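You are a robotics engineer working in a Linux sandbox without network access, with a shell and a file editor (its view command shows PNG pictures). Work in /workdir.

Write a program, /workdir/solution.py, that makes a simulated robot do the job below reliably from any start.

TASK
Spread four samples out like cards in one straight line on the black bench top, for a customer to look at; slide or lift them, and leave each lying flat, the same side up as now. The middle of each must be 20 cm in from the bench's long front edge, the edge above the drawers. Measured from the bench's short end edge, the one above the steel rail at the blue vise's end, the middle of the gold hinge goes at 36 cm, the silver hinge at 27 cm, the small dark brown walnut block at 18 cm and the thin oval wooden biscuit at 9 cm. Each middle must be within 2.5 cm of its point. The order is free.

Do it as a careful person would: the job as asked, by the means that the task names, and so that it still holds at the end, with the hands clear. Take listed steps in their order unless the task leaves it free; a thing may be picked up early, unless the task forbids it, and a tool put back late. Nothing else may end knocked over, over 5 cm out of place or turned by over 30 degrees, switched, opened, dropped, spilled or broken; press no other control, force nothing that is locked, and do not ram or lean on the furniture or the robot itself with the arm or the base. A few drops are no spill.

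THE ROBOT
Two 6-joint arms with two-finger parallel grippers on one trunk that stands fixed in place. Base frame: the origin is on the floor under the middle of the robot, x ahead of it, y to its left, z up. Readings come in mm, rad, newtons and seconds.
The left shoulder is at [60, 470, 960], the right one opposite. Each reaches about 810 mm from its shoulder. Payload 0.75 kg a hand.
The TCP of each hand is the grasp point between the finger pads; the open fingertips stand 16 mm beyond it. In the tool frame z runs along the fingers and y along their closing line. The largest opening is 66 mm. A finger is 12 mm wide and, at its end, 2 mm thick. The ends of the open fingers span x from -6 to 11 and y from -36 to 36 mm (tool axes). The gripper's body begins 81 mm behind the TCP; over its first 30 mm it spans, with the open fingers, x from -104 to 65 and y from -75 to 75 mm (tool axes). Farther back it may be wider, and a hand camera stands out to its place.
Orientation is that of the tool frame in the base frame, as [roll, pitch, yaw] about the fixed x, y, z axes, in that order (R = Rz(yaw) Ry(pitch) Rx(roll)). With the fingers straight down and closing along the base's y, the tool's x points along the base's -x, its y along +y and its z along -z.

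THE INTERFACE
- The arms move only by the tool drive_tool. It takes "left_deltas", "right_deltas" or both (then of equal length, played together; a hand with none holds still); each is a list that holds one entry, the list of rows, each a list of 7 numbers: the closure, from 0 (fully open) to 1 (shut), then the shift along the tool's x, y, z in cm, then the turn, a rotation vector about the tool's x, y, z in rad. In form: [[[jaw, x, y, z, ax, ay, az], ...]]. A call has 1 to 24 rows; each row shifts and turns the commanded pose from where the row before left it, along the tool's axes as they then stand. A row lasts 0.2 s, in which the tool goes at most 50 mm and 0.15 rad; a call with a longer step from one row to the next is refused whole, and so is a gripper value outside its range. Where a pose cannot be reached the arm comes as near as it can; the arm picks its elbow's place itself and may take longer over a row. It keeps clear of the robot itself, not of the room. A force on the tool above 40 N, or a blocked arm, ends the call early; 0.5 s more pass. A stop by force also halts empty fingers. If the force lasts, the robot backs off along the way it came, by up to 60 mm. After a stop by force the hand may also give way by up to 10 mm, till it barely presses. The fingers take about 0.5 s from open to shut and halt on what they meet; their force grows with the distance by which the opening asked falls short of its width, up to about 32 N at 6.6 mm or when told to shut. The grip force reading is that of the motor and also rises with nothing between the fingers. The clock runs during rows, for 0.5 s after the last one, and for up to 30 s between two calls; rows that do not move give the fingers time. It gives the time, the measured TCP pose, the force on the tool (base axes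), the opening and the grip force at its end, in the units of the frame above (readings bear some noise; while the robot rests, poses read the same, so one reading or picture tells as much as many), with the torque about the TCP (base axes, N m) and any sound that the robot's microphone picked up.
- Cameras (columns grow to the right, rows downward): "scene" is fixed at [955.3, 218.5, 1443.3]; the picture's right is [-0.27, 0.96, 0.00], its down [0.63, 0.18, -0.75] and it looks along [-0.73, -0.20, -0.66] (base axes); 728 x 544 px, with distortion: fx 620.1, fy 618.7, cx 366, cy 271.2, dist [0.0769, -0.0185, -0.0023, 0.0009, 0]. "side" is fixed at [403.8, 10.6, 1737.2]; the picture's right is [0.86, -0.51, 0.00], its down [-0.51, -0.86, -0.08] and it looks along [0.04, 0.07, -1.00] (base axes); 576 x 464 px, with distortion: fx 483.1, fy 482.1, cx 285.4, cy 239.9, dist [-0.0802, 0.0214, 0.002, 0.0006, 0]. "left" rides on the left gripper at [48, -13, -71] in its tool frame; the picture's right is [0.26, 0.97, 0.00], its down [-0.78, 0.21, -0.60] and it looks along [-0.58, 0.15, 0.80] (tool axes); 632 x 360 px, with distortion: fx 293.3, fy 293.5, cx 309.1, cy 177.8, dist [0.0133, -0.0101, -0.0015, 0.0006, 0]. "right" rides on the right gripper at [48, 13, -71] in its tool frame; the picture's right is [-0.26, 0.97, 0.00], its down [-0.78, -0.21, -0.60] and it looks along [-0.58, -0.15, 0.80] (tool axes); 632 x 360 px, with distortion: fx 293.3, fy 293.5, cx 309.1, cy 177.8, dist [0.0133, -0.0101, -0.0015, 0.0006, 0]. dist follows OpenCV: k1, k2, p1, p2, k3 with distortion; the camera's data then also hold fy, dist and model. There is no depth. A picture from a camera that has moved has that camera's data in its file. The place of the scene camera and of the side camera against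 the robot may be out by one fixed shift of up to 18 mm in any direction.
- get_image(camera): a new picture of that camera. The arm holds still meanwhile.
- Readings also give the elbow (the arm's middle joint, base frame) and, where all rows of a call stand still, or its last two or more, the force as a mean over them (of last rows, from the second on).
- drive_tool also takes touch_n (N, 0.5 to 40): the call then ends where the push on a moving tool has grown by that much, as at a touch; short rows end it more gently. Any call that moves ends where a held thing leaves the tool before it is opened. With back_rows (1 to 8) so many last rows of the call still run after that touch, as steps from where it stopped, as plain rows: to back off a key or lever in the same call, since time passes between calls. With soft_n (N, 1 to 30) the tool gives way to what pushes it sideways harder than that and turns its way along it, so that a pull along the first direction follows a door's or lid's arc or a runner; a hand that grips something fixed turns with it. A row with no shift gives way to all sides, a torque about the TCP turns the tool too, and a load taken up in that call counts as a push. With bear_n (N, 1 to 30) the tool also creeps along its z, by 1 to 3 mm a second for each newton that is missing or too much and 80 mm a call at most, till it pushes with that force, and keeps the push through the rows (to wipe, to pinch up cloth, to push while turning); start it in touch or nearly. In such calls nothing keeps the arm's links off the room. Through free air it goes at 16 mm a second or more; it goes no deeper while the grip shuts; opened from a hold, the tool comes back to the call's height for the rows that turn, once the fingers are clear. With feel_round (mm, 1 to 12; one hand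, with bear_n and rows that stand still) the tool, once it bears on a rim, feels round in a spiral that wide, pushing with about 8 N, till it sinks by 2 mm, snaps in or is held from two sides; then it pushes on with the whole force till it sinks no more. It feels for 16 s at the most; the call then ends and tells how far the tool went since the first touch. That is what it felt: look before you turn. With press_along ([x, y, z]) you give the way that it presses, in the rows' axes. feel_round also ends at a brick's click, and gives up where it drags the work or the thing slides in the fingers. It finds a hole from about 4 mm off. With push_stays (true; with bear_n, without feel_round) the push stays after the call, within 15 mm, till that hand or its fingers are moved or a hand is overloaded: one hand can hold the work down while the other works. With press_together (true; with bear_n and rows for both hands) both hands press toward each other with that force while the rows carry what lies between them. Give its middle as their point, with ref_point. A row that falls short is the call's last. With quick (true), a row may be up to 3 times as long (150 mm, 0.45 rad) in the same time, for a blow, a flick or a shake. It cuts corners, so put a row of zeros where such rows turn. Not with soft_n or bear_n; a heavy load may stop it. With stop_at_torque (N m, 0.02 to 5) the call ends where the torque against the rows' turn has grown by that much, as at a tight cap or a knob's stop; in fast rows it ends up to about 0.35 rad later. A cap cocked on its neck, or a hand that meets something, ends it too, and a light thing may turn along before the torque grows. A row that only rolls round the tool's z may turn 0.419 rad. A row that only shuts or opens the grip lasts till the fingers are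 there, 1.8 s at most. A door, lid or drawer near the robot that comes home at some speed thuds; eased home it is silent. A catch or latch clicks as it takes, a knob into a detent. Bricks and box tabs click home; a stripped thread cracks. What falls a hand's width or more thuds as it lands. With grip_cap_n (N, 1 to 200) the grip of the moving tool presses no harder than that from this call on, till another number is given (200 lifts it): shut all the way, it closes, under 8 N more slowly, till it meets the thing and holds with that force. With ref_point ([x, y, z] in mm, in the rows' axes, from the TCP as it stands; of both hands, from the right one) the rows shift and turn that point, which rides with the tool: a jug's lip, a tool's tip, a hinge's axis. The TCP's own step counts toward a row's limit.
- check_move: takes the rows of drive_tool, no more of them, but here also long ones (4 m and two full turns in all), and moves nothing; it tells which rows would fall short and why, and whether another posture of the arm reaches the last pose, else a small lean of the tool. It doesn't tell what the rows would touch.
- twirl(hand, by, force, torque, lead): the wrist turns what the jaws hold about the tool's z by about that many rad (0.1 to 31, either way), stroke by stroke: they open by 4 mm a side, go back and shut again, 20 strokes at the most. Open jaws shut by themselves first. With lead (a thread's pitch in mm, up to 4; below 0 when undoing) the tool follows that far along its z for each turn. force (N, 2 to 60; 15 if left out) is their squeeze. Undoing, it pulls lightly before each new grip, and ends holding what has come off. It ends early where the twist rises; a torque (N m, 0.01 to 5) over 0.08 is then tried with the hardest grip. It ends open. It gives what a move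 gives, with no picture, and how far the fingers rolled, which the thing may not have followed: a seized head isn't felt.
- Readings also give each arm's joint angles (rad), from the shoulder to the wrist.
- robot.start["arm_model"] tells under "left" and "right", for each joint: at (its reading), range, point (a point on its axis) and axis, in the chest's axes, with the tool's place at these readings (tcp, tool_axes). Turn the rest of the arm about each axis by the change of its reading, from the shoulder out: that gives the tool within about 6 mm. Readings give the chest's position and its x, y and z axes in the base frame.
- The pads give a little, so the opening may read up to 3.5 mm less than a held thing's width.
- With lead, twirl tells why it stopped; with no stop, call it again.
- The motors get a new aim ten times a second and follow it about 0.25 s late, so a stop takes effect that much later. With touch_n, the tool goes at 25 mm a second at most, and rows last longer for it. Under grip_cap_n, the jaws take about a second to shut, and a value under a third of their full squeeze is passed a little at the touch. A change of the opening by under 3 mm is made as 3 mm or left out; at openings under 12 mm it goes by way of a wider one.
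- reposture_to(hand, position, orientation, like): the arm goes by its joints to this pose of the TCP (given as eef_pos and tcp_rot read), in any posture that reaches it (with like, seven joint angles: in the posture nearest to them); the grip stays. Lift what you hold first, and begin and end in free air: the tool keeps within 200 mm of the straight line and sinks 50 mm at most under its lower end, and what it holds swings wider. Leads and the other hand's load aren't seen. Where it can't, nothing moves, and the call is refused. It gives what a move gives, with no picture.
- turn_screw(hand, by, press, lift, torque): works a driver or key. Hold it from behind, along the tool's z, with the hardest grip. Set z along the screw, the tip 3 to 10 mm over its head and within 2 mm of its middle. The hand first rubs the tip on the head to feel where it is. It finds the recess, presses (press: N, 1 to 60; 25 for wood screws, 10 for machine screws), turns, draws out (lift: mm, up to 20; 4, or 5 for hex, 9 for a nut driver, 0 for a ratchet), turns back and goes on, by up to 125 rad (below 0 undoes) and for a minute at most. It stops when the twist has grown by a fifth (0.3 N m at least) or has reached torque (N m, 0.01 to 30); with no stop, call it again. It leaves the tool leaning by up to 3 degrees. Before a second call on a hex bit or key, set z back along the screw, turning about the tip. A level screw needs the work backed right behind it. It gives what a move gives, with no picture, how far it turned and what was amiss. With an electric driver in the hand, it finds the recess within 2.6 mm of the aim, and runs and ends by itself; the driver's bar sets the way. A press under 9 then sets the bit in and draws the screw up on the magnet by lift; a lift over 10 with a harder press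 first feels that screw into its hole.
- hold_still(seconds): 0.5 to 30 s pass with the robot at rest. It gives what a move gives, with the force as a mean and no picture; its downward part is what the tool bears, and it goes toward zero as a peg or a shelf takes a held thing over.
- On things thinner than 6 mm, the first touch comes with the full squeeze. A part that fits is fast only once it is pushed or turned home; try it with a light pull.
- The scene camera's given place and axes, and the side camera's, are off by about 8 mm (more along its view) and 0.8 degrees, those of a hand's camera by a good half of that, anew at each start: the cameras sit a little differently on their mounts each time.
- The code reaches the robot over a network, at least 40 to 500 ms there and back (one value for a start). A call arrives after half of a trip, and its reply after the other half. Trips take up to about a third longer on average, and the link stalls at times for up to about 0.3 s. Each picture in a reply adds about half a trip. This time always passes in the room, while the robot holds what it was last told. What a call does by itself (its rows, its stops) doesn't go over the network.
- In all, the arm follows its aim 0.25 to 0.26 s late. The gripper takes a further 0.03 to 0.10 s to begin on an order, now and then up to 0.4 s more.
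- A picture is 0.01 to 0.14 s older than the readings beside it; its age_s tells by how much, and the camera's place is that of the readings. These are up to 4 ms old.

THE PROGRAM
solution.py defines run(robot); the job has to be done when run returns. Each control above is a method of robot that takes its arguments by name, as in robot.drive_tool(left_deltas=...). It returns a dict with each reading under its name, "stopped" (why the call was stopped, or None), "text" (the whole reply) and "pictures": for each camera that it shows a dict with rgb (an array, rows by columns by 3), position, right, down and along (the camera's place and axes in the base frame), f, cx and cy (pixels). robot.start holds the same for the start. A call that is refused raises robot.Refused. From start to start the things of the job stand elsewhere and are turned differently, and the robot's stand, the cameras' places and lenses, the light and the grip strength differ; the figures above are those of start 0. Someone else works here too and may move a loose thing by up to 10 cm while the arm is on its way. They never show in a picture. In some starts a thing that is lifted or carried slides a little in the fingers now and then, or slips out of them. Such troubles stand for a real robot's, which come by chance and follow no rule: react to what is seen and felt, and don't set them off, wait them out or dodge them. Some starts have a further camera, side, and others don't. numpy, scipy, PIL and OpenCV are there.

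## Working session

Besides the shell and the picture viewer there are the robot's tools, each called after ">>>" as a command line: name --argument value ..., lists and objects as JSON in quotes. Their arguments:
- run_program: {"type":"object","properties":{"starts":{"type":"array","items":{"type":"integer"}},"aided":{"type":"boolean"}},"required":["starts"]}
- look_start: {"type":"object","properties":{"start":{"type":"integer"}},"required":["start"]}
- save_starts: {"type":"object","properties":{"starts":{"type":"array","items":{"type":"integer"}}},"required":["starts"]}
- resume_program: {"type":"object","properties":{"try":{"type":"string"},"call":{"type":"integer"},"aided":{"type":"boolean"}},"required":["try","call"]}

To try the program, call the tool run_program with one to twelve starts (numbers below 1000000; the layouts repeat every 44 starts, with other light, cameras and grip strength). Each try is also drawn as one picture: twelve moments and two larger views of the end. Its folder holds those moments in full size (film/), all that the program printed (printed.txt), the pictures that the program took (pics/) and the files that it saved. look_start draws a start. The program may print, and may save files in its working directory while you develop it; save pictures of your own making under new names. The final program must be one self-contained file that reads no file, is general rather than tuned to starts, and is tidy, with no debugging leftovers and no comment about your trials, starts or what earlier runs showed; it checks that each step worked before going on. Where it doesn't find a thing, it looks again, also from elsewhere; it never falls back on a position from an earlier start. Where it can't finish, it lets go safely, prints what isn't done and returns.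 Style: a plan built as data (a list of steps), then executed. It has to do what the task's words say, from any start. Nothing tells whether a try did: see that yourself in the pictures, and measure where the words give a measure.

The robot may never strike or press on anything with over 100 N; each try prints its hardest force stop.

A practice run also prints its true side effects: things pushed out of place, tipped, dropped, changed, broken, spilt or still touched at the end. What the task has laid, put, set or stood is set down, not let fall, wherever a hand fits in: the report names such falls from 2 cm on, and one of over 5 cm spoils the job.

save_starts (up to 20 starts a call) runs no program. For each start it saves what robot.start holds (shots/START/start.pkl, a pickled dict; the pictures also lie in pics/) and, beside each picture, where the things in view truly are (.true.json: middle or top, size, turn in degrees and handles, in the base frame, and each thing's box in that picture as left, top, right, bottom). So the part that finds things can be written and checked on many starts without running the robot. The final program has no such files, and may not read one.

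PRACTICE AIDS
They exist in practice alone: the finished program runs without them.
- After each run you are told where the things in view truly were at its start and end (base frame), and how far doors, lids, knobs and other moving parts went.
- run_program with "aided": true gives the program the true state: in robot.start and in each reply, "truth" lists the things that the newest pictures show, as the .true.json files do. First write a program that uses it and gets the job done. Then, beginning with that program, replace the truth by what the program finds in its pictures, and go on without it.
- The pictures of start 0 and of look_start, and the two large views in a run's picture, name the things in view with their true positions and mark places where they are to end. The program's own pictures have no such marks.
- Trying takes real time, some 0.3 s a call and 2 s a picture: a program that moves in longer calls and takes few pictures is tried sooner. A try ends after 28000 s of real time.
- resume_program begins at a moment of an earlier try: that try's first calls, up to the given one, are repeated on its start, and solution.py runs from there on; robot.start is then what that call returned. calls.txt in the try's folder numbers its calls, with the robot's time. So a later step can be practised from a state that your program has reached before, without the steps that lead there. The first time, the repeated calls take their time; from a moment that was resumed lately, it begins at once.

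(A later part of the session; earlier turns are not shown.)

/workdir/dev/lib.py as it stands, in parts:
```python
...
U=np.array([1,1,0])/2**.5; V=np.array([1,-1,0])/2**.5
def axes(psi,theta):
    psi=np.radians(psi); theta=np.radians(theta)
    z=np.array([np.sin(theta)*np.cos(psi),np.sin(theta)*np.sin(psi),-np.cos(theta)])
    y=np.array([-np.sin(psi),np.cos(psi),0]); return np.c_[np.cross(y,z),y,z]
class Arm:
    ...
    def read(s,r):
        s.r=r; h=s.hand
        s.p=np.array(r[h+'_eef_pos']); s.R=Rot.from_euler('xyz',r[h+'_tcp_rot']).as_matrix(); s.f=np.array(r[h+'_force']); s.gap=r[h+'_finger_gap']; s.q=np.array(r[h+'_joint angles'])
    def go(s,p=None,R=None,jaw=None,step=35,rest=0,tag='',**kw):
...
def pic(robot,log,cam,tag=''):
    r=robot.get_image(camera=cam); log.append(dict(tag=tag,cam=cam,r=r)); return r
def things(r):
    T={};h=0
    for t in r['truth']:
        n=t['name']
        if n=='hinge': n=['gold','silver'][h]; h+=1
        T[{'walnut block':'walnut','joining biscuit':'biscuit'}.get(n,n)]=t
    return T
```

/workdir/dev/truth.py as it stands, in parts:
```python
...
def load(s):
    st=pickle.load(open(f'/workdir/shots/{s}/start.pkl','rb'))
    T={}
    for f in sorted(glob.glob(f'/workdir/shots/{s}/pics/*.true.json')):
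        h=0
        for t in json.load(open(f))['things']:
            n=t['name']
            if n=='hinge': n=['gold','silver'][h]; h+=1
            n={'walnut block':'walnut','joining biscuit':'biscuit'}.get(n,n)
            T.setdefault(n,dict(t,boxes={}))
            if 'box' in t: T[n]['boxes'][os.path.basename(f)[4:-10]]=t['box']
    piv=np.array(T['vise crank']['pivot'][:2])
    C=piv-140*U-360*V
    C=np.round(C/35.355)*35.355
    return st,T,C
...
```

View /workdir/dev/m1.png

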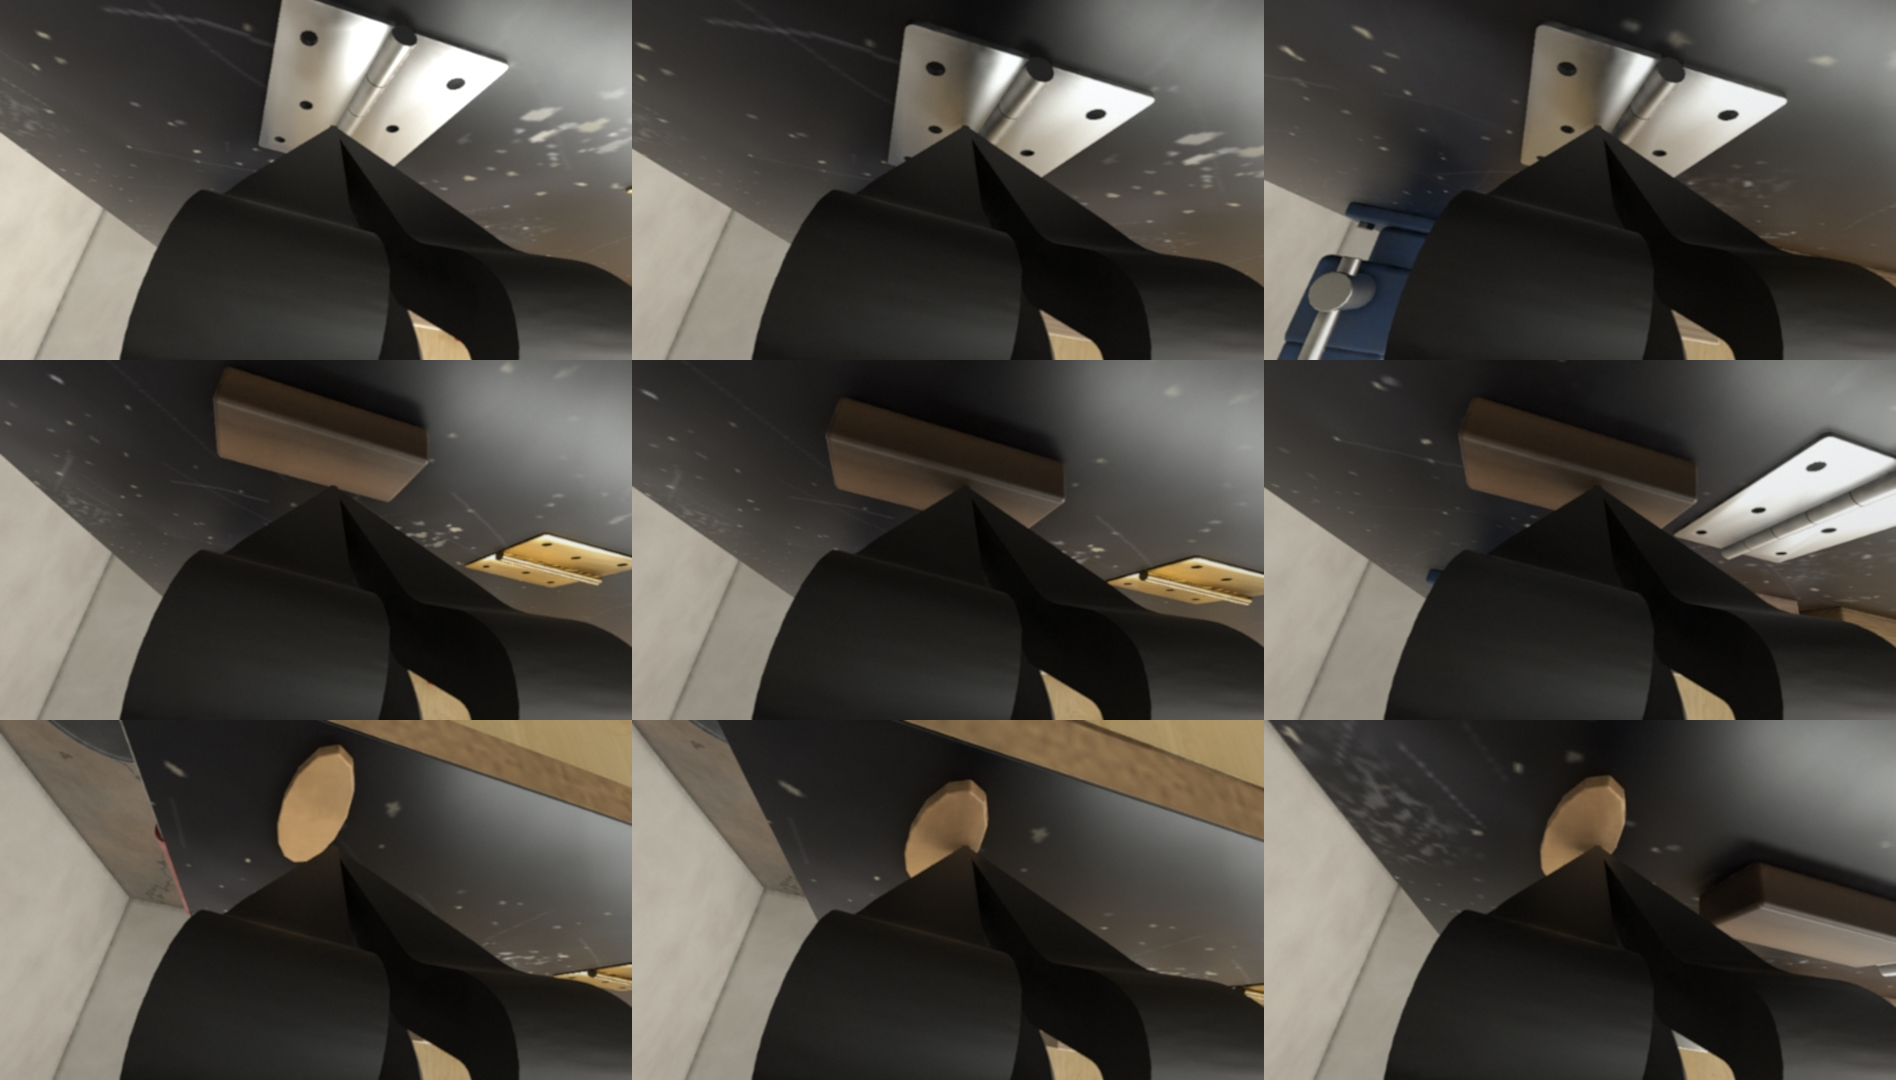

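```bash
cd /workdir; cat > solution.py <<'E'
import sys, os, itertools, cv2
sys.path.insert(0,'/workdir/dev')
from lib import *
Z=np.array([0,0,1.])
SIZE={'gold':(61,76,2),'silver':(61,76,2),'walnut':(30,75,16),'biscuit':(60,22,4)}
GOAL={'gold':360,'silver':270,'walnut':180,'biscuit':90}
def corners(n,yaw):
    a,b,_=SIZE[n]; c,s=np.cos(yaw),np.sin(yaw)
    return np.array([[1,1],[-1,1],[-1,-1],[1,-1]])*[a/2,b/2]@np.array([[c,s],[-s,c]])
def clearance(n,S,pts):
    out=np.full(pts.shape[:-1],1e3)
    for m,(p,y) in S.items():
        if m==n: continue
        d=(p+corners(m,y))[:,None]-corners(n,S[n][1])[None]; d=d.reshape(-1,2)
        ang=np.r_[np.arange(4)*np.pi/2+y,np.arange(4)*np.pi/2+S[n][1],np.arange(16)*np.pi/8]
        N=np.c_[np.cos(ang),np.sin(ang)]
        out=np.minimum(out,(pts@N.T-(d@N.T).max(0)).max(-1))
    return out
def route(n,S,goal,C):
    a=S[n][0]
    W=np.array([C[:2]+u*U[:2]+v*V[:2] for u in range(30,470,15) for v in range(40,226,15)]+[(a+goal)/2])
    t=np.linspace(0,1,25)[None,:,None]
    P=np.concatenate([a+(W[:,None]-a)*t,W[:,None]+(goal-W[:,None])*t],1)
    c=clearance(n,S,P); ds=np.linalg.norm(np.diff(P,axis=1),axis=2)
    cost=(ds*(1+np.maximum(0,18-c[:,1:])**2/10)).sum(1); cost[:-1]+=15
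    cost[c.min(1)<min(c[0,0]-1,3)]=np.inf
    i=np.argmin(cost)
    return cost[i],([goal] if i==len(W)-1 else [W[i],goal])
def run(robot):
    log=[]
    try: job(robot,log)
    finally: pickle.dump(log,open('log.pkl','wb'))
def job(robot,log):
    L=Arm(robot,'left',log); Rr=Arm(robot,'right',log)
    log.append(dict(tag='start',r=robot.start))
    T=things(robot.start)
    C=np.array(T['vise crank']['pivot'])-140*U-360*V; C=np.round(C/35.355)*35.355; C[2]=860
    log.append(dict(tag='C',C=C))
    S={}
    def look(cam,tag):
        r=pic(robot,log,cam,tag); T=things(r)
        hs=[t for t in r['truth'] if t['name']=='hinge']
        for n in SIZE:
            if n not in T or (n in('gold','silver') and len(hs)<2): continue
            y=np.radians(T[n]['yaw']); p=np.array(T[n]['centre'][:2])
            if n in('gold','silver'): p=p-13.5*np.array([np.cos(y),np.sin(y)])
            if n in S and n!=tag.split()[0] and np.linalg.norm(S[n][0]-p)>5: print('!!! MOVED',n,uv(S[n][0]),uv(p),np.degrees(S[n][1]),T[n]['yaw'],tag)
            S[n]=(p,y)
        log[-1].update(S=dict(S),p=L.p,R=L.R)
    uv=lambda p: np.round([(p[:2]-C[:2])@U[:2],(p[:2]-C[:2])@V[:2]],1)
    Rr.go([300,-110,1110],axes(45,0),tag='RA'); L.go([330,260,1110],axes(-45,0),tag='LA')
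    for c in ('right','left'): look(c,'A')
    Rr.go([340,-220,1110],axes(60,5),tag='RB'); L.go([430,340,1110],axes(-65,0),tag='LB')
    for c in ('right','left'): look(c,'B')
    Rr.go([220,-250,1120],axes(45,15),tag='RC'); L.go([300,330,1090],axes(-45,15),tag='LC')
    for c in ('right','left','scene','side'): look(c,'C')
    G={n:(C+GOAL[n]*U+200*V)[:2] for n in GOAL}
    for it in range(7):
        todo=[n for n in GOAL if np.linalg.norm(S[n][0]-G[n])>8]
        if not todo: break
        best=(np.inf,)
        for order in itertools.permutations(todo):
            s=dict(S); tot=0; first=None
            for n in order:
                c,path=route(n,s,G[n],C); tot+=c; first=first or (n,path); s[n]=(G[n],s[n][1])
            if tot<best[0]: best=(tot,*first)
        if len(best)==1: print('no plan'); break
        _,n,path=best; p0,yaw=S[n]
        print('==',n,uv(p0),[uv(w) for w in path],best[0])
        d=G[n]-[60,470]; psi=np.degrees(np.arctan2(d[1],d[0])); hd=np.r_[d/np.linalg.norm(d),0]
        off=np.zeros(2)
        if n in('gold','silver'):
            a=np.array([np.cos(yaw),np.sin(yaw)]); off=-a*17*np.sign(a@hd[:2])
        if n=='walnut': off=-3*(path[0]-p0)/np.linalg.norm(path[0]-p0)
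        for th in range(25,43):
            R=axes(psi,th); tip=lambda q: q-R@[6,0,16]
            if max(np.linalg.norm(tip(np.r_[w+off,860])-200*R[:,2]-[60,470,960]) for w in [p0]+path)<560: break
        print('theta',th,'psi',psi)
        g=np.r_[p0+off,860+SIZE[n][2]]
        L.go(tip(g+Z*110-hd*70),R,jaw=1,tag='high'); look('left',n+' high')
        L.go(tip(g+Z*45-hd*25),R,tag='view'); look('left',n+' view')
        if np.linalg.norm(S[n][0]-p0)>5: print('!!! MOVED',n,uv(p0),uv(S[n][0]),np.degrees(yaw),np.degrees(S[n][1])); L.go(tip(g+Z*110-hd*70),tag='high'); look('scene','x'); continue
        L.go(tip(g+Z*12),tag='hover')
        for k in range(3):
            e=tip(g)-L.p; e[2]=0
            if np.linalg.norm(e)<1.5: break
            L.go(L.cp+e,tag='hoverc')
        look('left',n+' hover')
        if np.linalg.norm(S[n][0]-p0)>5: print('!!! MOVED',n,uv(p0),uv(S[n][0]),np.degrees(yaw),np.degrees(S[n][1])); L.go(tip(g+Z*110-hd*70),tag='high'); look('scene','x'); continue
        bear=dict(bear_n=4,press_along=[float(x) for x in R.T@-Z])
        L.go(L.cp+Z*(tip(g)[2]+3-L.p[2]),step=8,tag='down')
        L.go(rest=5,tag='bear',**bear)
        print('   touch dz',L.p[2]-tip(g)[2],'dxy',np.round(L.p[:2]-tip(g)[:2],1),'q',L.q)
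        look('left',n+' press'); print('   at',uv(S[n][0]))
        for w in path:
            L.go(L.cp+np.r_[tip(np.r_[w+off,0])[:2]-L.p[:2],0],step=10,tag='drag',**bear)
        for k in range(2):
            e=tip(np.r_[G[n]+off,0])-L.p; e[2]=0
            if np.linalg.norm(e)<2: break
            L.go(L.cp+e,step=5,tag='dragc',**bear)
        look('left',n+' end'); print('   end',uv(S[n][0]),np.degrees(S[n][1]-yaw),'tip',uv(L.p+R@[6,0,16]-np.r_[off,0]),'q',L.q)
        L.go(L.cp+Z*70,step=15,tag='up')
        p=L.p+Z*20
        r=robot.reposture_to(hand='left',position=[float(x) for x in p],orientation=[float(x) for x in Rot.from_matrix(R).as_euler('xyz')],like=[float(x) for x in L.q]); L.cp=p; L.read(r)
        L.go(tip(np.r_[G[n],970]-hd*110),tag='after'); look('left',n+' after'); look('scene',n+' after')
        print('   after',uv(S[n][0]),np.degrees(S[n][1]-yaw))
    L.go([300,330,1090],axes(-45,15),tag='LC')
    for c in ('right','left','scene','side'): look(c,'E')
    print('FINAL',{n:uv(S[n][0]) for n in S})
E
```

```text
(no output)
```

>>> run_program --starts '[1,4,6,14]' --aided true

```text
start 1: the program ran to its end; ended at 179 s after 154 calls; force stops 1, the hardest at 40 N; side effects: none; picture: runs/005_start1/film.png
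truly, at the start (base frame, mm): hinge middle [549.0, 89.0, 863.0], turned -45.0 degrees; side bench front strip top [795.0, 407.0, 860.0], turned -45.0 degrees; hinge middle [448.0, 137.0, 863.0], turned 45.0 degrees; walnut block middle [360.0, 107.0, 868.0], turned -45.0 degrees; joining biscuit middle [315.0, 58.0, 862.0], turned -45.0 degrees; vise crank middle [544.0, -133.0, 955.0], turned to 3960.0 degrees (shut 0.0, open 6750.0); vise jaw middle [603.0, -193.0, 972.0], slid to 44.0 (shut 0.0, open 75.0); pine block middle [658.0, 7.0, 892.0], turned -42.0 degrees
truly, at the end (base frame, mm): hinge middle [611.0, 108.0, 863.0], turned -49.0 degrees; side bench front strip top [795.0, 407.0, 860.0], turned -45.0 degrees; hinge middle [550.0, 63.0, 863.0], turned 45.0 degrees; walnut block middle [477.0, -11.0, 868.0], turned -49.0 degrees; joining biscuit middle [289.0, 35.0, 862.0], turned -24.0 degrees; vise crank middle [544.0, -133.0, 955.0], turned to 3960.0 degrees (shut 0.0, open 6750.0); vise jaw middle [603.0, -193.0, 972.0], slid to 44.0 (shut 0.0, open 75.0)
truly, parts that move: vise crank turns from 0 (shut) to 6750 (open) degrees: 3960 at the start, 3960 to 3960 on the way, 3960 at the end; vise jaw slides from 0 (shut) to 75 (open) mm: 44 at the start, 44 to 44 on the way, 44 at the end; right top drawer slides from 0 (shut) to 420 (open) mm: 0 at the start, 0 to 0 on the way, 0 at the end
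5] rot [0.3 0.5 0. ] F [-16.2  18.7   1.2] gap 0.0 gf 0.1 stop None pics []
   end [179.5 195.1] 0.0 tip [180.9 200.9] q [ 0.853  0.801  0.     0.946  0.005  0.951 -0.003]
up         t=148.3 cmd [482.  -11.2 977.7] err [ -3.2   1.1 -35.6] rot [1.8 1.8 0.1] F [-7.5  7.7 -6.3] gap 0.0 gf 0.0 stop None pics []
after      t=151.1 cmd [407.6  70.1 987. ] err [  2.7  -1.8 -21. ] rot [1.9 1.9 0.1] F [ 13.1 -14.4   1.4] gap 0.0 gf 0.0 stop None pics []
   after [179.5 195.1] 0.0
== biscuit [79.8 24.7] [array([ 90., 200.])] 175.6389645988481
theta 30 psi -56.892914365847304
high       t=153.9 cmd [246.2 100.  990.9] err [ 4.5  0.7 -9.5] rot [1.7 1.  0.2] F [  6.3 -11.2   1.2] gap 0.0 gf 0.1 stop None pics []
view       t=155.8 cmd [270.8  62.3 925.9] err [-4.4  7.2 -5.6] rot [ 1.1  0.6 -0.2] F [-6.  11.5  0.3] gap 0.0 gf 0.1 stop None pics []
hover      t=157.6 cmd [284.5  41.3 892.9] err [-3.1  5.5 -5.5] rot [ 1.1  0.6 -0.2] F [-5.9 10.1  1.9] gap 0.0 gf 0.1 stop None pics []
hoverc     t=158.6 cmd [287.5  35.9 892.9] err [-2.8  4.3 -6.2] rot [ 0.8  0.5 -0.1] F [-6.2 12.   1.4] gap 0.0 gf 0.0 stop None pics []
down       t=160.2 cmd [287.5  35.9 890. ] err [-2.5  4.1 -4.7] rot [ 1.   0.5 -0. ] F [-5.2  9.1  2. ] gap 0.0 gf 0.1 stop None pics []
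bear       t=162.2 cmd [287.5  35.9 890. ] err [-0.1 -0.3 -8.1] rot [-0.2 -0.  -0.1] F [-1.3  1.4 10.6] gap 0.0 gf 0.1 stop None pics []
   touch dz 1.0435935394489206 dxy [ 2.9 -5.7] q [ 1.112  0.304  0.     1.887 -0.136  0.433  0.225]
   at [79.1 25.4]
drag       t=166.9 cmd [415.8 -75.1 890. ] err [ -3.7   2.1 -12.4] rot [ 0.6  0.5 -0.2] F [-15.1  19.8   3. ] gap 0.0 gf 0.0 stop None pics []
dragc      t=168.0 cmd [419.4 -77.6 890. ] err [ -3.4   1.1 -12.6] rot [ 0.5  0.4 -0. ] F [-16.   22.6   7. ] gap 0.0 gf 0.0 stop None pics []
   end [79.1 29.6] 1.9999999999999996 tip [ 89.5 201. ] q [ 0.993  0.829  0.     0.967  0.003  0.831 -0.005]
up         t=170.3 cmd [419.4 -77.6 960. ] err [ -0.3   2.3 -42.2] rot [ 2.3  1.6 -0. ] F [-5.4  8.6 -5.5] gap 0.0 gf 0.0 stop None pics []
after      t=173.1 cmd [355.6  16.7 986.9] err [  2.1  -0.5 -25.2] rot [2.  1.4 0.1] F [ 10.3 -14.4   1.4] gap 0.0 gf 0.0 stop None pics []
   after [79.1 29.6] 1.9999999999999996
LC         t=176.9 cmd [ 300.  330. 1090.] err [ 3.1 -2.7 -8.1] rot [ 0.9  0.8 -0.2] F [ 6.1 -5.2  0.8] gap 0.0 gf 0.1 stop None pics []
FINAL {'gold': array([359.4, 192.2]), 'silver': array([270. , 194.4]), 'walnut': array([179.5, 195.1]), 'biscuit': array([79.1, 29.6])}

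start 4: the program ran to its end; ended at 98 s after 122 calls; force stops 0; side effects: none; picture: runs/005_start4/film.png
truly, at the start (base frame, mm): hinge middle [645.0, 160.0, 863.0], turned -45.0 degrees; side bench front strip top [866.0, 407.0, 860.0], turned -45.0 degrees; hinge middle [511.0, 128.0, 863.0], turned 45.0 degrees; walnut block middle [373.0, 29.0, 868.0], turned -45.0 degrees; joining biscuit middle [412.0, -64.0, 862.0], turned -45.0 degrees; vise crank middle [615.0, -133.0, 955.0], turned to 3960.0 degrees (shut 0.0, open 6750.0); vise jaw middle [674.0, -193.0, 972.0], slid to 44.0 (shut 0.0, open 75.0); pine block middle [728.0, 7.0, 892.0], turned -42.0 degrees
truly, at the end (base frame, mm): hinge middle [683.0, 105.0, 863.0], turned -42.0 degrees; side bench front strip top [866.0, 407.0, 860.0], turned -45.0 degrees; hinge middle [621.0, 65.0, 863.0], turned 46.0 degrees; walnut block middle [548.0, -4.0, 868.0], turned -44.0 degrees; joining biscuit middle [412.0, -64.0, 862.0], turned -45.0 degrees; vise crank middle [615.0, -133.0, 955.0], turned to 3960.0 degrees (shut 0.0, open 6750.0)
truly, parts that move: vise crank turns from 0 (shut) to 6750 (open) degrees: 3960 at the start, 3960 to 3960 on the way, 3960 at the end; vise jaw slides from 0 (shut) to 75 (open) mm: 44 at the start, 44 to 44 on the way, 44 at the end
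   after [356.5 195.2] 1.0000000000000013
== walnut [128.8  87.8] [array([180., 200.])] 200.47438376728752
theta 40 psi -44.56554387251212
high       t=78.2 cmd [ 379.3   83.2 1002.1] err [  2.2  -1.2 -18.2] rot [1.2 1.3 0.2] F [ 11.5 -13.4  -0.8] gap 0.0 gf 25.7 stop None pics []
view       t=79.5 cmd [411.3  51.6 937.1] err [-6.2  3.1 -8.9] rot [ 1.   0.9 -0. ] F [-9.6 11.6  0.5] gap 0.0 gf 26.0 stop None pics []
hover      t=80.6 cmd [429.1  34.  904.1] err [-5.6  4.3 -9.6] rot [ 1.1  1.  -0.1] F [-9.5 12.9  2.4] gap 0.0 gf 25.5 stop None pics []
hoverc     t=81.4 cmd [434.8  29.8 904.1] err [-5.   2.8 -9.3] rot [ 0.7  0.7 -0.1] F [-12.2  12.9  -0.1] gap 0.0 gf 25.4 stop None pics []
hoverc     t=82.1 cmd [434.1  31.2 904.1] err [-3.9  1.4 -9.3] rot [ 0.7  0.7 -0.1] F [-7.2  7.4  1.1] gap 0.0 gf 25.8 stop None pics []
hoverc     t=82.9 cmd [433.   32.7 904.1] err [-2.6 -0.1 -9.1] rot [ 0.7  0.7 -0.1] F [ 1.9 -4.1  2.6] gap 0.0 gf 26.0 stop None pics []
down       t=83.8 cmd [433.   32.7 904.2] err [-2.4  0.3 -9.4] rot [ 0.7  0.7 -0.1] F [ 0.3 -4.5  1.1] gap 0.0 gf 25.9 stop None pics []
bear       t=85.6 cmd [433.   32.7 904.2] err [ -0.8  -1.5 -10.5] rot [-0.3 -0.2 -0.1] F [ 2.2 -2.7 10.2] gap 0.0 gf 25.9 stop None pics []
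   touch dz 1.586563251977168 dxy [ 3.1 -2.8] q [ 0.892  0.471  0.     1.637 -0.215  0.34   0.29 ]
   at [128.8  87.8]
drag       t=88.7 cmd [545.5  -7.6 904.2] err [ -4.6  -4.3 -10. ] rot [-0.9 -0.5 -0.4] F [-20.2  16.4   8.2] gap 0.0 gf 25.0 stop None pics []
dragc      t=89.5 cmd [549.3  -4.8 904.2] err [ -6.4  -7.5 -10.1] rot [-1.  -0.6 -0.6] F [-20.9  15.1   7.7] gap 0.0 gf 26.2 stop None pics []
dragc      t=90.3 cmd [551.1  -1.6 904.2] err [ -7.8 -10.6 -10.1] rot [-1.1 -0.4 -0.7] F [-12.1   5.6   9.5] gap 0.0 gf 26.0 stop None pics []
   end [177.6 194.6] 1.0000000000000013 tip [176.8 201.2] q [ 0.78   0.826  0.     0.997  0.023  0.602 -0.023]
up         t=92.0 cmd [551.1  -1.6 974.2] err [ -4.7   1.5 -58.8] rot [ 2.1  2.7 -0.1] F [-5.5  3.9 -8.4] gap 0.0 gf 26.2 stop None pics []
after      t=94.2 cmd [469.1  67.  986.1] err [  0.9   0.3 -24.7] rot [1.7 1.9 0.1] F [ 15.1 -13.6   0.6] gap 0.0 gf 25.5 stop None pics []
   after [184.7 190.3] 2.0000000000000027
LC         t=97.1 cmd [ 300.  330. 1090.] err [ 2.8 -4.2 -5.4] rot [0.2 0.7 0.1] F [10.  -7.1  6.8] gap 0.0 gf 25.7 stop None pics []
FINAL {'gold': array([356.5, 195.2]), 'silver': array([271.6, 193.4]), 'walnut': array([184.7, 190.3]), 'biscuit': array([ 46.1, 136.6])}

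start 6: the program ran to its end; ended at 154 s after 159 calls; force stops 0; side effects: none; picture: runs/005_start6/film.png
truly, at the start (base frame, mm): hinge middle [590.0, 147.0, 863.0], turned -45.0 degrees; side bench front strip top [831.0, 371.0, 860.0], turned -45.0 degrees; hinge middle [501.0, 78.0, 863.0], turned 45.0 degrees; walnut block middle [421.0, 34.0, 868.0], turned -45.0 degrees; joining biscuit middle [293.0, -54.0, 862.0], turned -45.0 degrees; vise crank middle [579.0, -169.0, 955.0], turned to 3960.0 degrees (shut 0.0, open 6750.0); vise jaw middle [638.0, -228.0, 972.0], slid to 44.0 (shut 0.0, open 75.0)
truly, at the end (base frame, mm): hinge middle [646.0, 69.0, 863.0], turned -43.0 degrees; side bench front strip top [831.0, 371.0, 860.0], turned -45.0 degrees; hinge middle [585.0, 25.0, 863.0], turned 45.0 degrees; walnut block middle [511.0, -45.0, 868.0], turned -45.0 degrees; joining biscuit middle [341.0, -75.0, 862.0], turned -53.0 degrees; vise crank middle [579.0, -169.0, 955.0], turned to 3960.0 degrees (shut 0.0, open 6750.0); vise jaw middle [638.0, -228.0, 972.0], slid to 44.0 (shut 0.0, open 75.0)
truly, parts that move: vise crank turns from 0 (shut) to 6750 (open) degrees: 3960 at the start, 3960 to 3960 on the way, 3960 at the end; vise jaw slides from 0 (shut) to 75 (open) mm: 44 at the start, 44 to 44 on the way, 44 at the end; right top drawer slides from 0 (shut) to 420 (open) mm: 0 at the start, 0 to 0 on the way, 0 at the end; right middle drawer slides from 0 (shut) to 420 (open) mm: 0 at the start, 0 to 0 on the way, 0 at the end
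up         t=128.5 cmd [ 458.6 -104.4  960.8] err [ -3.7   4.1 -63.3] rot [3.1 2.4 0.1] F [-0.6  0.4 -9.1] gap 0.0 gf 16.0 stop None pics []
after      t=131.0 cmd [387.6 -16.7 985.9] err [  1.1   0.3 -28.1] rot [2.3 1.6 0.1] F [ 11.7 -15.8   0.5] gap 0.0 gf 16.1 stop None pics []
   after [33.1 79.3] 0.0
== biscuit [33.1 79.3] [array([ 90., 200.])] 133.41332597866037
theta 42 psi -56.053026701448175
high       t=132.8 cmd [284.4  -4.7 989.9] err [  1.2   0.4 -22.9] rot [2.3 1.2 0.3] F [  8.4 -16.   -1.2] gap 0.0 gf 16.5 stop None pics []
view       t=134.3 cmd [309.6 -42.1 924.9] err [-4.3  3.9 -7.3] rot [ 1.2  0.6 -0.1] F [-6.1 12.9  1.6] gap 0.0 gf 16.1 stop None pics []
hover      t=135.6 cmd [323.5 -62.8 891.9] err [-5.1  4.6 -8. ] rot [ 1.3  0.6 -0.1] F [-5.8 13.7  3.2] gap 0.0 gf 15.8 stop None pics []
hoverc     t=136.5 cmd [328.6 -67.4 891.9] err [-4.4  3.3 -7.8] rot [ 0.8  0.5 -0.1] F [-7.2 15.9  1.3] gap 0.0 gf 15.6 stop None pics []
down       t=137.6 cmd [328.6 -67.4 890.7] err [-3.6  3.2 -8.4] rot [0.9 0.6 0. ] F [-7.5 15.9  1.1] gap 0.0 gf 16.3 stop None pics []
bear       t=139.5 cmd [328.6 -67.4 890.7] err [ -1.5  -0.5 -12.3] rot [-0.2 -0.1 -0.1] F [-1.   0.2  9.8] gap 0.0 gf 16.3 stop None pics []
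   touch dz -1.5051008457915032 dxy [ 3.6 -5.1] q [ 1.147  0.565  0.     1.548 -0.361  0.319  0.468]
   at [32.4 80. ]
drag       t=143.0 cmd [ 450.6 -107.5  890.7] err [ -7.9  -1.3 -16.4] rot [ 0.3  0.5 -0.3] F [-16.7  21.3   4.4] gap 0.0 gf 16.4 stop None pics []
dragc      t=144.1 cmd [ 456.9 -106.6  890.7] err [ -9.6  -3.7 -16.4] rot [-0.   0.4 -0.5] F [-19.3  20.8   7.8] gap 0.0 gf 16.2 stop None pics []
dragc      t=144.9 cmd [ 458.7 -104.3  890.7] err [-10.4  -6.  -16.6] rot [-0.2  0.3 -0.6] F [-6.2  2.  10. ] gap 0.0 gf 16.5 stop None pics []
   end [38.1 94.2] 1.0000000000000013 tip [ 87.8 201.1] q [ 0.977  0.915  0.     0.904  0.024  0.592 -0.026]
up         t=146.9 cmd [ 458.7 -104.3  960.7] err [ -4.6   2.8 -64.3] rot [ 3.   2.5 -0. ] F [-0.8 -0.8 -8.8] gap 0.0 gf 16.3 stop None pics []
after      t=149.3 cmd [387.6 -16.7 985.9] err [  1.4  -0.1 -27. ] rot [2.3 1.6 0.1] F [ 12.5 -16.5   0.4] gap 0.0 gf 16.0 stop None pics []
   after [38.1 94.2] 1.0000000000000013
LC         t=152.7 cmd [ 300.  330. 1090.] err [ 3.3 -3.4 -6.8] rot [ 0.6  1.  -0.1] F [ 8.7 -5.8  3. ] gap 0.0 gf 16.5 stop None pics []
FINAL {'gold': array([355.1, 194.5]), 'silver': array([267.8, 196. ]), 'walnut': array([179.5, 193.2]), 'biscuit': array([38.1, 94.2])}

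start 14: the program ran to its end; ended at 76 s after 105 calls; force stops 0; side effects: none; picture: runs/005_start14/film.png
truly, at the start (base frame, mm): hinge middle [565.0, 196.0, 863.0], turned -45.0 degrees; side bench front strip top [831.0, 442.0, 860.0], turned -45.0 degrees; hinge middle [506.0, 160.0, 863.0], turned 45.0 degrees; walnut block middle [461.0, 77.0, 868.0], turned -45.0 degrees; joining biscuit middle [358.0, 93.0, 862.0], turned -45.0 degrees; vise crank middle [579.0, -98.0, 955.0], turned to 3960.0 degrees (shut 0.0, open 6750.0); vise jaw middle [638.0, -157.0, 972.0], slid to 44.0 (shut 0.0, open 75.0); pine block middle [693.0, 43.0, 892.0], turned -42.0 degrees
truly, at the end (base frame, mm): hinge middle [648.0, 141.0, 863.0], turned -44.0 degrees; side bench front strip top [831.0, 442.0, 860.0], turned -45.0 degrees; hinge middle [511.0, 158.0, 863.0], turned 47.0 degrees; walnut block middle [494.0, 11.0, 868.0], turned -43.0 degrees; joining biscuit middle [358.0, 93.0, 862.0], turned -45.0 degrees; vise crank middle [579.0, -98.0, 955.0], turned to 3960.0 degrees (shut 0.0, open 6750.0)
truly, parts that move: vise crank turns from 0 (shut) to 6750 (open) degrees: 3960 at the start, 3960 to 3960 on the way, 3960 at the end; vise jaw slides from 0 (shut) to 75 (open) mm: 44 at the start, 44 to 44 on the way, 44 at the end; right top drawer slides from 0 (shut) to 420 (open) mm: 0 at the start, 0 to 0 on the way, 0 at the end; right middle drawer slides from 0 (shut) to 420 (open) mm: 0 at the start, 0 to 0 on the way, 0 at the end
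t [ 1.2  1.6 -0.1] F [13.8 -9.3 -1.1] gap 0.0 gf 25.9 stop None pics []
!!! MOVED silver [261.  107.2] [258.9  97.7] 47.0 46.0 x
== silver [258.9  97.7] [array([270., 200.])] 292.4694195516387
theta 28 psi -36.535390465124415
high       t=61.4 cmd [429.8 180.1 988.9] err [  2.   -0.9 -17.1] rot [ 1.3  1.7 -0.2] F [14.2 -8.8 -0.2] gap 0.0 gf 26.0 stop None pics []
view       t=62.7 cmd [465.9 153.3 923.9] err [-4.8  3.8 -5.8] rot [ 0.9  1.2 -0.1] F [-12.8  10.8   0.5] gap 0.0 gf 26.2 stop None pics []
hover      t=63.8 cmd [486.  138.4 890.9] err [-4.5  3.7 -5.6] rot [ 0.8  1.2 -0.1] F [-14.6   9.3   2.4] gap 0.0 gf 25.9 stop None pics []
hoverc     t=64.6 cmd [490.6 134.7 890.9] err [-3.3  2.9 -5.7] rot [ 0.6  0.7 -0. ] F [-14.   10.7   1.8] gap 0.0 gf 26.2 stop None pics []
!!! MOVED silver [258.9  97.7] [261.  105.7] 46.0 47.0
high       t=66.1 cmd [429.8 180.1 988.9] err [  3.1  -1.7 -16.6] rot [ 1.2  1.6 -0.1] F [ 13.8 -10.2  -1.1] gap 0.0 gf 26.2 stop None pics []
!!! MOVED silver [261.  105.7] [259.6 100.1] 47.0 47.0 x
== silver [259.6 100.1] [array([270., 200.])] 290.05017320733674
theta 28 psi -36.535390465124415
high       t=67.2 cmd [432.2 178.7 988.9] err [ -0.5   0.8 -16.9] rot [ 1.4  1.9 -0. ] F [ 2.5 -2.3 -4.6] gap 0.0 gf 26.0 stop None pics []
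view       t=68.5 cmd [468.3 151.9 923.9] err [-4.8  3.6 -6.9] rot [ 0.9  1.2 -0.2] F [-13.6   9.2  -0.1] gap 0.0 gf 25.8 stop None pics []
hover      t=69.5 cmd [488.4 137.  890.9] err [-4.6  3.5 -5.7] rot [ 0.8  1.1 -0.2] F [-13.3   9.6   3.7] gap 0.0 gf 25.3 stop None pics []
hoverc     t=70.3 cmd [493.  133.5 890.9] err [-3.1  2.4 -5.6] rot [ 0.5  0.7 -0.2] F [-14.8  11.    2.1] gap 0.0 gf 26.0 stop None pics []
hoverc     t=71.1 cmd [491.6 134.6 890.9] err [-1.5  1.1 -5.6] rot [ 0.6  0.7 -0. ] F [-3.1  1.5  3.7] gap 0.0 gf 25.4 stop None pics []
hoverc     t=71.9 cmd [489.9 135.9 890.9] err [ 0.2 -0.2 -5.6] rot [ 0.6  0.7 -0. ] F [ 3.6 -4.1  5.7] gap 0.0 gf 25.5 stop None pics []
!!! MOVED silver [259.6 100.1] [260.3 109.3] 47.0 47.0
high       t=73.4 cmd [432.2 178.7 988.9] err [  2.8  -1.7 -17.1] rot [ 1.2  1.6 -0.1] F [13.4 -9.8 -0.9] gap 0.0 gf 25.6 stop None pics []
!!! MOVED silver [260.3 109.3] [259.6 100.1] 47.0 47.0 x
LC         t=75.6 cmd [ 300.  330. 1090.] err [ 3.  -2.1 -5.9] rot [ 0.7  1.  -0. ] F [ 7.9 -5.5  4.1] gap 0.0 gf 25.7 stop None pics []
FINAL {'gold': array([357.7, 195. ]), 'silver': array([259.6, 100.1]), 'walnut': array([157.1, 191.5]), 'biscuit': array([118.9,  37.4])}
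```

```bash
cd /workdir; for s in 1 4 6 14; do echo "--- $s"; grep -E '^(==|!!!|theta|   )|stop [^N]' runs/005_start$s/printed.txt | cut -c1-330 | head -48; done
```

```text
--- 1
== gold [301.1 161.8] [array([360., 200.])] 703.7031147916599
theta 26 psi -33.06731633645706
   touch dz 0.9890683784788052 dxy [ 6.8 -3.5] q [ 0.665  0.632  0.     1.312 -0.056  0.726  0.117]
   at [301.8 163.9]
   end [356.5 195.7] -1.0000000000000013 tip [358.7 200.5] q [ 0.571  0.778  0.     1.045  0.016  0.836 -0.021]
   after [359.4 192.2] -3.999999999999999
== silver [250.2  69.9] [array([270.,  70.]), array([270., 200.])] 633.513999067965
theta 26 psi -40.956793758028375
   touch dz 1.1890683784788507 dxy [ 4.8 -3.6] q [ 0.778  0.393  0.     1.721 -0.047  0.576  0.096]
   at [250.9  72. ]
   end [274.2 197.2] 0.0 tip [274.8 200.5] q [ 0.74   0.808  0.     0.983 -0.026  0.89   0.042]
   after [270.  194.4] 0.0
== biscuit [113.8  31.7] [array([ 90., 200.])] 341.04090120281023
theta 30 psi -56.892914365847304
   touch dz 0.7435935394489661 dxy [ 1.6 -3.7] q [ 1.025  0.288  0.     1.913 -0.038  0.412  0.061]
   at [113.8  31.7]
drag       t=77.5 cmd [412.9 -74.5 890.3] err [-51.6  64.  -12.6] rot [0.2 0.5 0. ] F [  8.2 -12.9   2.1] gap 0.0 gf 0.1 stop stopped in row 11 (left hand): the force on the tool passed its limit at 40 N (the readings are from after the stop); the commanded pose is now the measured one pics []
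   end [79.8 24.7] 18.999999999999996 tip [ 89.  198.4] q [ 0.993  0.81   0.     1.009  0.007  0.794 -0.003]
   after [79.8 24.7] 18.999999999999996
== walnut [180.2  28.9] [array([180., 200.])] 346.7396522818518
theta 26 psi -49.001871349039284
   touch dz 0.589068378478828 dxy [ 5.8 -4.6] q [ 0.881  0.253  0.     1.89  -0.019  0.539  0.04 ]
   at [180.2  28.9]
   end [178.1 188. ] -1.0000000000000013 tip [179.  200.2] q [ 0.857  0.782  0.     0.986  0.003  0.911 -0.002]
   after [178.1 188. ] -1.0000000000000013
== walnut [178.1 188. ] [array([180., 200.])] 187.7901103262675
theta 26 psi -49.001871349039284
   touch dz -0.1109316215212175 dxy [ 0.9 -1.3] q [ 0.862  0.75   0.     1.042 -0.002  0.906  0.009]
   at [178.1 188. ]
   end [177.4 191.5] -2.999999999999998 tip [178.7 201.7] q [ 0.857  0.801  0.     0.949  0.005  0.944 -0.002]
   after [177.4 191.5] -2.999999999999998
== walnut [177.4 191.5] [array([180., 200.])] 184.49758872130894
theta 26 psi -49.001871349039284
   touch dz 0.08906837847882798 dxy [ 0.5 -1.3] q [0.862 0.764 0.    1.016 0.002 0.916 0.005]
   at [177.4 191.5]
   end [179.5 195.1] 0.0 tip [180.9 200.9] q [ 0.853  0.801  0.     0.946  0.005  0.951 -0.003]
   after [179.5 195.1] 0.0
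== biscuit [79.8 24.7] [array([ 90., 200.])] 175.6389645988481
theta 30 psi -56.892914365847304
   touch dz 1.0435935394489206 dxy [ 2.9 -5.7] q [ 1.112  0.304  0.     1.887 -0.136  0.433  0.225]
   at [79.1 25.4]
   end [79.1 29.6] 1.9999999999999996 tip [ 89.5 201. ] q [ 0.993  0.829  0.     0.967  0.003  0.831 -0.005]
   after [79.1 29.6] 1.9999999999999996
--- 4
== silver [238.3  70.8] [array([270., 200.])] 467.4649625431948
theta 42 psi -37.140881624150666
   touch dz 2.1948991542085423 dxy [ 4.3 -2.3] q [ 0.717  0.449  0.     1.765 -0.258  0.178  0.307]
   at [237.6  72.9]
   end [268.8 197.9] 2.0000000000000027 tip [268.3 200.8] q [ 0.679  0.846  0.     1.026 -0.026  0.503  0.044]
   after [271.6 193.4] 1.0000000000000013
== walnut [84.3 43.2] [array([180., 200.])] 334.4663054248392
theta 40 psi -44.56554387251212
!!! MOVED walnut [84.3 43.2] [128.8  87.8] -45.0 -46.0
== gold [369.2 129.4] [array([360., 200.])] 271.6259573120809
theta 42 psi -29.97132194633581
!!! MOVED gold [369.2 129.4] [369.9 138.6] -45.0 -45.0
!!! MOVED gold [369.9 138.6] [367.8 130.9] -45.0 -45.0 x
== gold [367.8 130.9] [array([360., 200.])] 270.0510392752628
theta 42 psi -29.97132194633581
!!! MOVED gold [367.8 130.9] [369.  140.8] -45.0 -44.0
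!!! MOVED gold [369.  140.8] [366.2 129.5] -44.0 -44.0 x
== gold [366.2 129.5] [array([360., 200.])] 271.2919393532254
theta 42 psi -29.97132194633581
!!! MOVED gold [366.2 129.5] [367.3 139.4] -44.0 -43.0
!!! MOVED gold [367.3 139.4] [364.5 128. ] -43.0 -43.0 x
== gold [364.5 128. ] [array([360., 200.])] 272.5728058963298
theta 42 psi -29.97132194633581
   touch dz 2.6948991542085423 dxy [ 4.9 -2.8] q [ 0.469  0.646  0.     1.391  0.094  0.375 -0.126]
   at [365.2 133. ]
   end [362.9 200.2] 1.0000000000000013 tip [362.3 200.7] q [ 0.515  0.874  0.     0.965 -0.005  0.559  0.   ]
   after [356.5 195.2] 1.0000000000000013
== walnut [128.8  87.8] [array([180., 200.])] 200.47438376728752
theta 40 psi -44.56554387251212
   touch dz 1.586563251977168 dxy [ 3.1 -2.8] q [ 0.892  0.471  0.     1.637 -0.215  0.34   0.29 ]
   at [128.8  87.8]
   end [177.6 194.6] 1.0000000000000013 tip [176.8 201.2] q [ 0.78   0.826  0.     0.997  0.023  0.602 -0.023]
   after [184.7 190.3] 2.0000000000000027
--- 6
== silver [245.9  99.1] [array([255., 100.]), array([270., 200.])] 578.1402959890718
theta 41 psi -41.24894525775839
   touch dz -1.0117074575074412 dxy [ 2.4 -2.8] q [ 0.805  0.529  0.     1.611 -0.25   0.291  0.286]
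   at [245.9 100.5]
   end [276.3 197.6] 1.0000000000000013 tip [274.7 200.4] q [ 0.749  0.852  0.     1.014 -0.072  0.546  0.068]
   after [272.8 191. ] 0.0
== gold [371.1  99.8] [array([360., 200.])] 407.02851788738565
theta 39 psi -33.909865294740555
   touch dz -1.5102577296105437 dxy [ 2.6 -2.5] q [ 0.522  0.543  0.     1.569  0.122  0.349 -0.169]
   at [371.8 101.9]
   end [361.9 199.5] 0.0 tip [362.7 200.3] q [ 0.585  0.855  0.     0.99  -0.01   0.606  0.009]
   after [355.1 194.5] 1.9999999999999964
== silver [272.8 191. ] [array([270., 200.])] 320.28519130003934
theta 41 psi -41.24894525775839
   touch dz -1.3117074575073957 dxy [ 2.  -1.6] q [ 0.744  0.831  0.     1.047 -0.03   0.552  0.042]
   at [272.8 193.9]
   end [271.4 201.2] 1.0000000000000013 tip [272.  201.1] q [ 0.749  0.86   0.     0.991 -0.049  0.574  0.065]
   after [267.8 196. ] 0.0
== walnut [171.7  73.7] [array([180., 200.])] 296.77087237244393
theta 40 psi -48.712689112269736
   touch dz -1.813436748022923 dxy [ 2.3 -2.5] q [ 0.888  0.436  0.     1.714 -0.079  0.291  0.103]
   at [172.4  74.4]
   end [179.5 194.6] 0.0 tip [178.6 198.7] q [0.853 0.829 0.    1.    0.    0.604 0.002]
   after [179.5 193.2] 0.0
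== biscuit [19.  45.4] [array([ 90., 200.])] 170.1530786078864
theta 42 psi -56.053026701448175
   touch dz -0.5051008457915032 dxy [ 3.1 -5.2] q [ 1.206  0.492  0.     1.677 -0.548  0.293  0.696]
   at [19.  46.8]
   end [28.9 62.3] -9.0 tip [ 87.7 201.2] q [ 0.977  0.915  0.     0.902  0.021  0.595 -0.023]
   after [28.9 62.3] -9.0
== biscuit [28.9 62.3] [array([ 90., 200.])] 150.6119383440789
theta 42 psi -56.053026701448175
   touch dz -1.205100845791435 dxy [ 3.  -4.6] q [ 1.169  0.524  0.     1.621 -0.447  0.302  0.572]
   at [28.2 63. ]
   end [33.1 79.3] 0.0 tip [ 87.5 201.3] q [ 0.977  0.915  0.     0.902  0.024  0.593 -0.026]
   after [33.1 79.3] 0.0
== biscuit [33.1 79.3] [array([ 90., 200.])] 133.41332597866037
theta 42 psi -56.053026701448175
   touch dz -1.5051008457915032 dxy [ 3.6 -5.1] q [ 1.147  0.565  0.     1.548 -0.361  0.319  0.468]
   at [32.4 80. ]
   end [38.1 94.2] 1.0000000000000013 tip [ 87.8 201.1] q [ 0.977  0.915  0.     0.904  0.024  0.592 -0.026]
   after [38.1 94.2] 1.0000000000000013
--- 14
== gold [338.1  97.4] [array([345., 100.]), array([360., 200.])] 526.3475750353799
theta 29 psi -28.856181293092387
   touch dz 6.397226964291576 dxy [ 4.4 -2.8] q [ 0.476  0.454  0.     1.625  0.03   0.534 -0.042]
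   at [338.8  99.5]
   end [364.3 197.1] 0.0 tip [364.2 200. ] q [ 0.49   0.791  0.     1.021  0.     0.792 -0.002]
   after [357.7 195. ] 1.0000000000000013
== silver [257.4  94.7] [array([270., 100.]), array([270., 200.])] 396.3514214617941
theta 28 psi -36.535390465124415
!!! MOVED silver [257.4  94.7] [258.9 104.8] 45.0 46.0
!!! MOVED silver [258.9 104.8] [256.   96.3] 46.0 46.0 x
== silver [256.   96.3] [array([270., 100.]), array([270., 200.])] 407.0842060616995
theta 28 psi -36.535390465124415
!!! MOVED silver [256.   96.3] [258.1 105.5] 46.0 46.0
!!! MOVED silver [258.1 105.5] [257.4  96.3] 46.0 46.0 x
== silver [257.4  96.3] [array([270., 100.]), array([270., 200.])] 393.5810261101538
theta 28 psi -36.535390465124415
!!! MOVED walnut [180.4 121.5] [171.2 147.7] -45.0 -44.0 silver view
!!! MOVED walnut [171.2 147.7] [157.1 191.5] -44.0 -43.0 silver hover
!!! MOVED silver [257.4  96.3] [258.9 106.4] 46.0 47.0
!!! MOVED silver [258.9 106.4] [258.9  97.7] 47.0 46.0 x
== silver [258.9  97.7] [array([270., 200.])] 292.4694195516387
theta 28 psi -36.535390465124415
!!! MOVED silver [258.9  97.7] [261.  107.2] 46.0 47.0
!!! MOVED silver [261.  107.2] [258.9  97.7] 47.0 46.0 x
== silver [258.9  97.7] [array([270., 200.])] 292.4694195516387
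theta 28 psi -36.535390465124415
!!! MOVED silver [258.9  97.7] [261.  105.7] 46.0 47.0
!!! MOVED silver [261.  105.7] [259.6 100.1] 47.0 47.0 x
== silver [259.6 100.1] [array([270., 200.])] 290.05017320733674
theta 28 psi -36.535390465124415
!!! MOVED silver [259.6 100.1] [260.3 109.3] 47.0 47.0
!!! MOVED silver [260.3 109.3] [259.6 100.1] 47.0 47.0 x
```

```bash
cd /workdir; cat > dev/showlog.py <<'E'
import sys,pickle,cv2,numpy as np
ims=[]
cols=int(sys.argv[1]); sc=float(sys.argv[2])
for spec in sys.argv[3:]:
    d,pat=spec.split(':',1); mx=99
    if ':' in pat: pat,mx=pat.split(':'); mx=int(mx)
    log=pickle.load(open(f'/workdir/runs/{d}/log.pkl','rb')); k=0
    for e in log:
        if 'cam' in e and any(p in e['tag']+' '+e['cam'] for p in pat.split(',')) and k<mx:
            im=e['r']['pictures'][e['cam']]['rgb'][:,:,::-1]; im=cv2.resize(im,(int(632*sc),int(360*sc)),interpolation=cv2.INTER_AREA); k+=1
            cv2.putText(im,d[4:]+' '+e['tag']+' '+e['cam'],(5,int(350*sc)),0,0.55,(0,255,255),1); ims.append(im)
while len(ims)%cols: ims.append(np.zeros_like(ims[0]))
cv2.imwrite('/workdir/dev/m1.png',np.vstack([np.hstack(ims[i:i+cols]) for i in range(0,len(ims),cols)]))
E
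python3 dev/showlog.py 4 0.75 "005_start1:biscuit view,biscuit hover,biscuit press,biscuit end:8" "005_start6:biscuit view,biscuit hover,biscuit press,biscuit end:8"; grep -A14 '== biscuit' runs/005_start1/printed.txt | head -16 | cut -c1-170
```

```text
== biscuit [113.8  31.7] [array([ 90., 200.])] 341.04090120281023
theta 30 psi -56.892914365847304
high       t=63.6 cmd [275.2 119.  990.9] err [  1.1   4.5 -11. ] rot [1.6 1.  0.3] F [  8.4 -11.2   1.2] gap 0.0 gf 23.9 stop None pics []
view       t=65.5 cmd [299.8  81.3 925.9] err [-2.8  6.1 -4.9] rot [ 1.1  0.7 -0.1] F [-7.6  8.9 -0.2] gap 0.0 gf 23.3 stop None pics []
hover      t=67.2 cmd [313.5  60.3 892.9] err [-2.9  5.5 -6. ] rot [ 1.   0.8 -0.1] F [-7.4  9.3  1.6] gap 0.0 gf 24.0 stop None pics []
hoverc     t=68.3 cmd [316.3  54.9 892.9] err [-1.   4.2 -5.8] rot [ 0.7  0.6 -0.1] F [-6.3 12.3 -0.6] gap 0.0 gf 23.3 stop None pics []
hoverc     t=69.4 cmd [314.5  56.1 892.9] err [ 1.1  2.9 -5.7] rot [0.7 0.6 0. ] F [-0.7  4.1  1.5] gap 0.0 gf 23.2 stop None pics []
hoverc     t=70.4 cmd [312.4  57.5 892.9] err [ 2.2  2.  -6.5] rot [1.  0.6 0.1] F [ 5.1 -5.9  2.9] gap 0.0 gf 22.9 stop None pics []
down       t=72.0 cmd [312.4  57.5 890.3] err [ 1.5  1.8 -4.9] rot [0.6 0.5 0.1] F [ 3.8 -4.3  5.1] gap 0.0 gf 22.3 stop None pics []
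bear       t=74.0 cmd [312.4  57.5 890.3] err [ 2.7 -0.9 -8.7] rot [-0.4 -0.2 -0.1] F [ 2.  -0.6 11. ] gap 0.0 gf 23.4 stop None pics []
   touch dz 0.7435935394489661 dxy [ 1.6 -3.7] q [ 1.025  0.288  0.     1.913 -0.038  0.412  0.061]
   at [113.8  31.7]
drag       t=77.5 cmd [412.9 -74.5 890.3] err [-51.6  64.  -12.6] rot [0.2 0.5 0. ] F [  8.2 -12.9   2.1] gap 0.0 gf 0.1 stop stopped in row 11 (left hand): the force on 
dragc      t=81.8 cmd [ 467.3 -139.5  890.3] err [-53.5  64.5 -12.7] rot [-0.5  0.1 -0.1] F [-14.6  22.1   5.1] gap 0.0 gf 0.0 stop None pics []
   end [79.8 24.7] 18.999999999999996 tip [ 89.  198.4] q [ 0.993  0.81   0.     1.009  0.007  0.794 -0.003]
--
```

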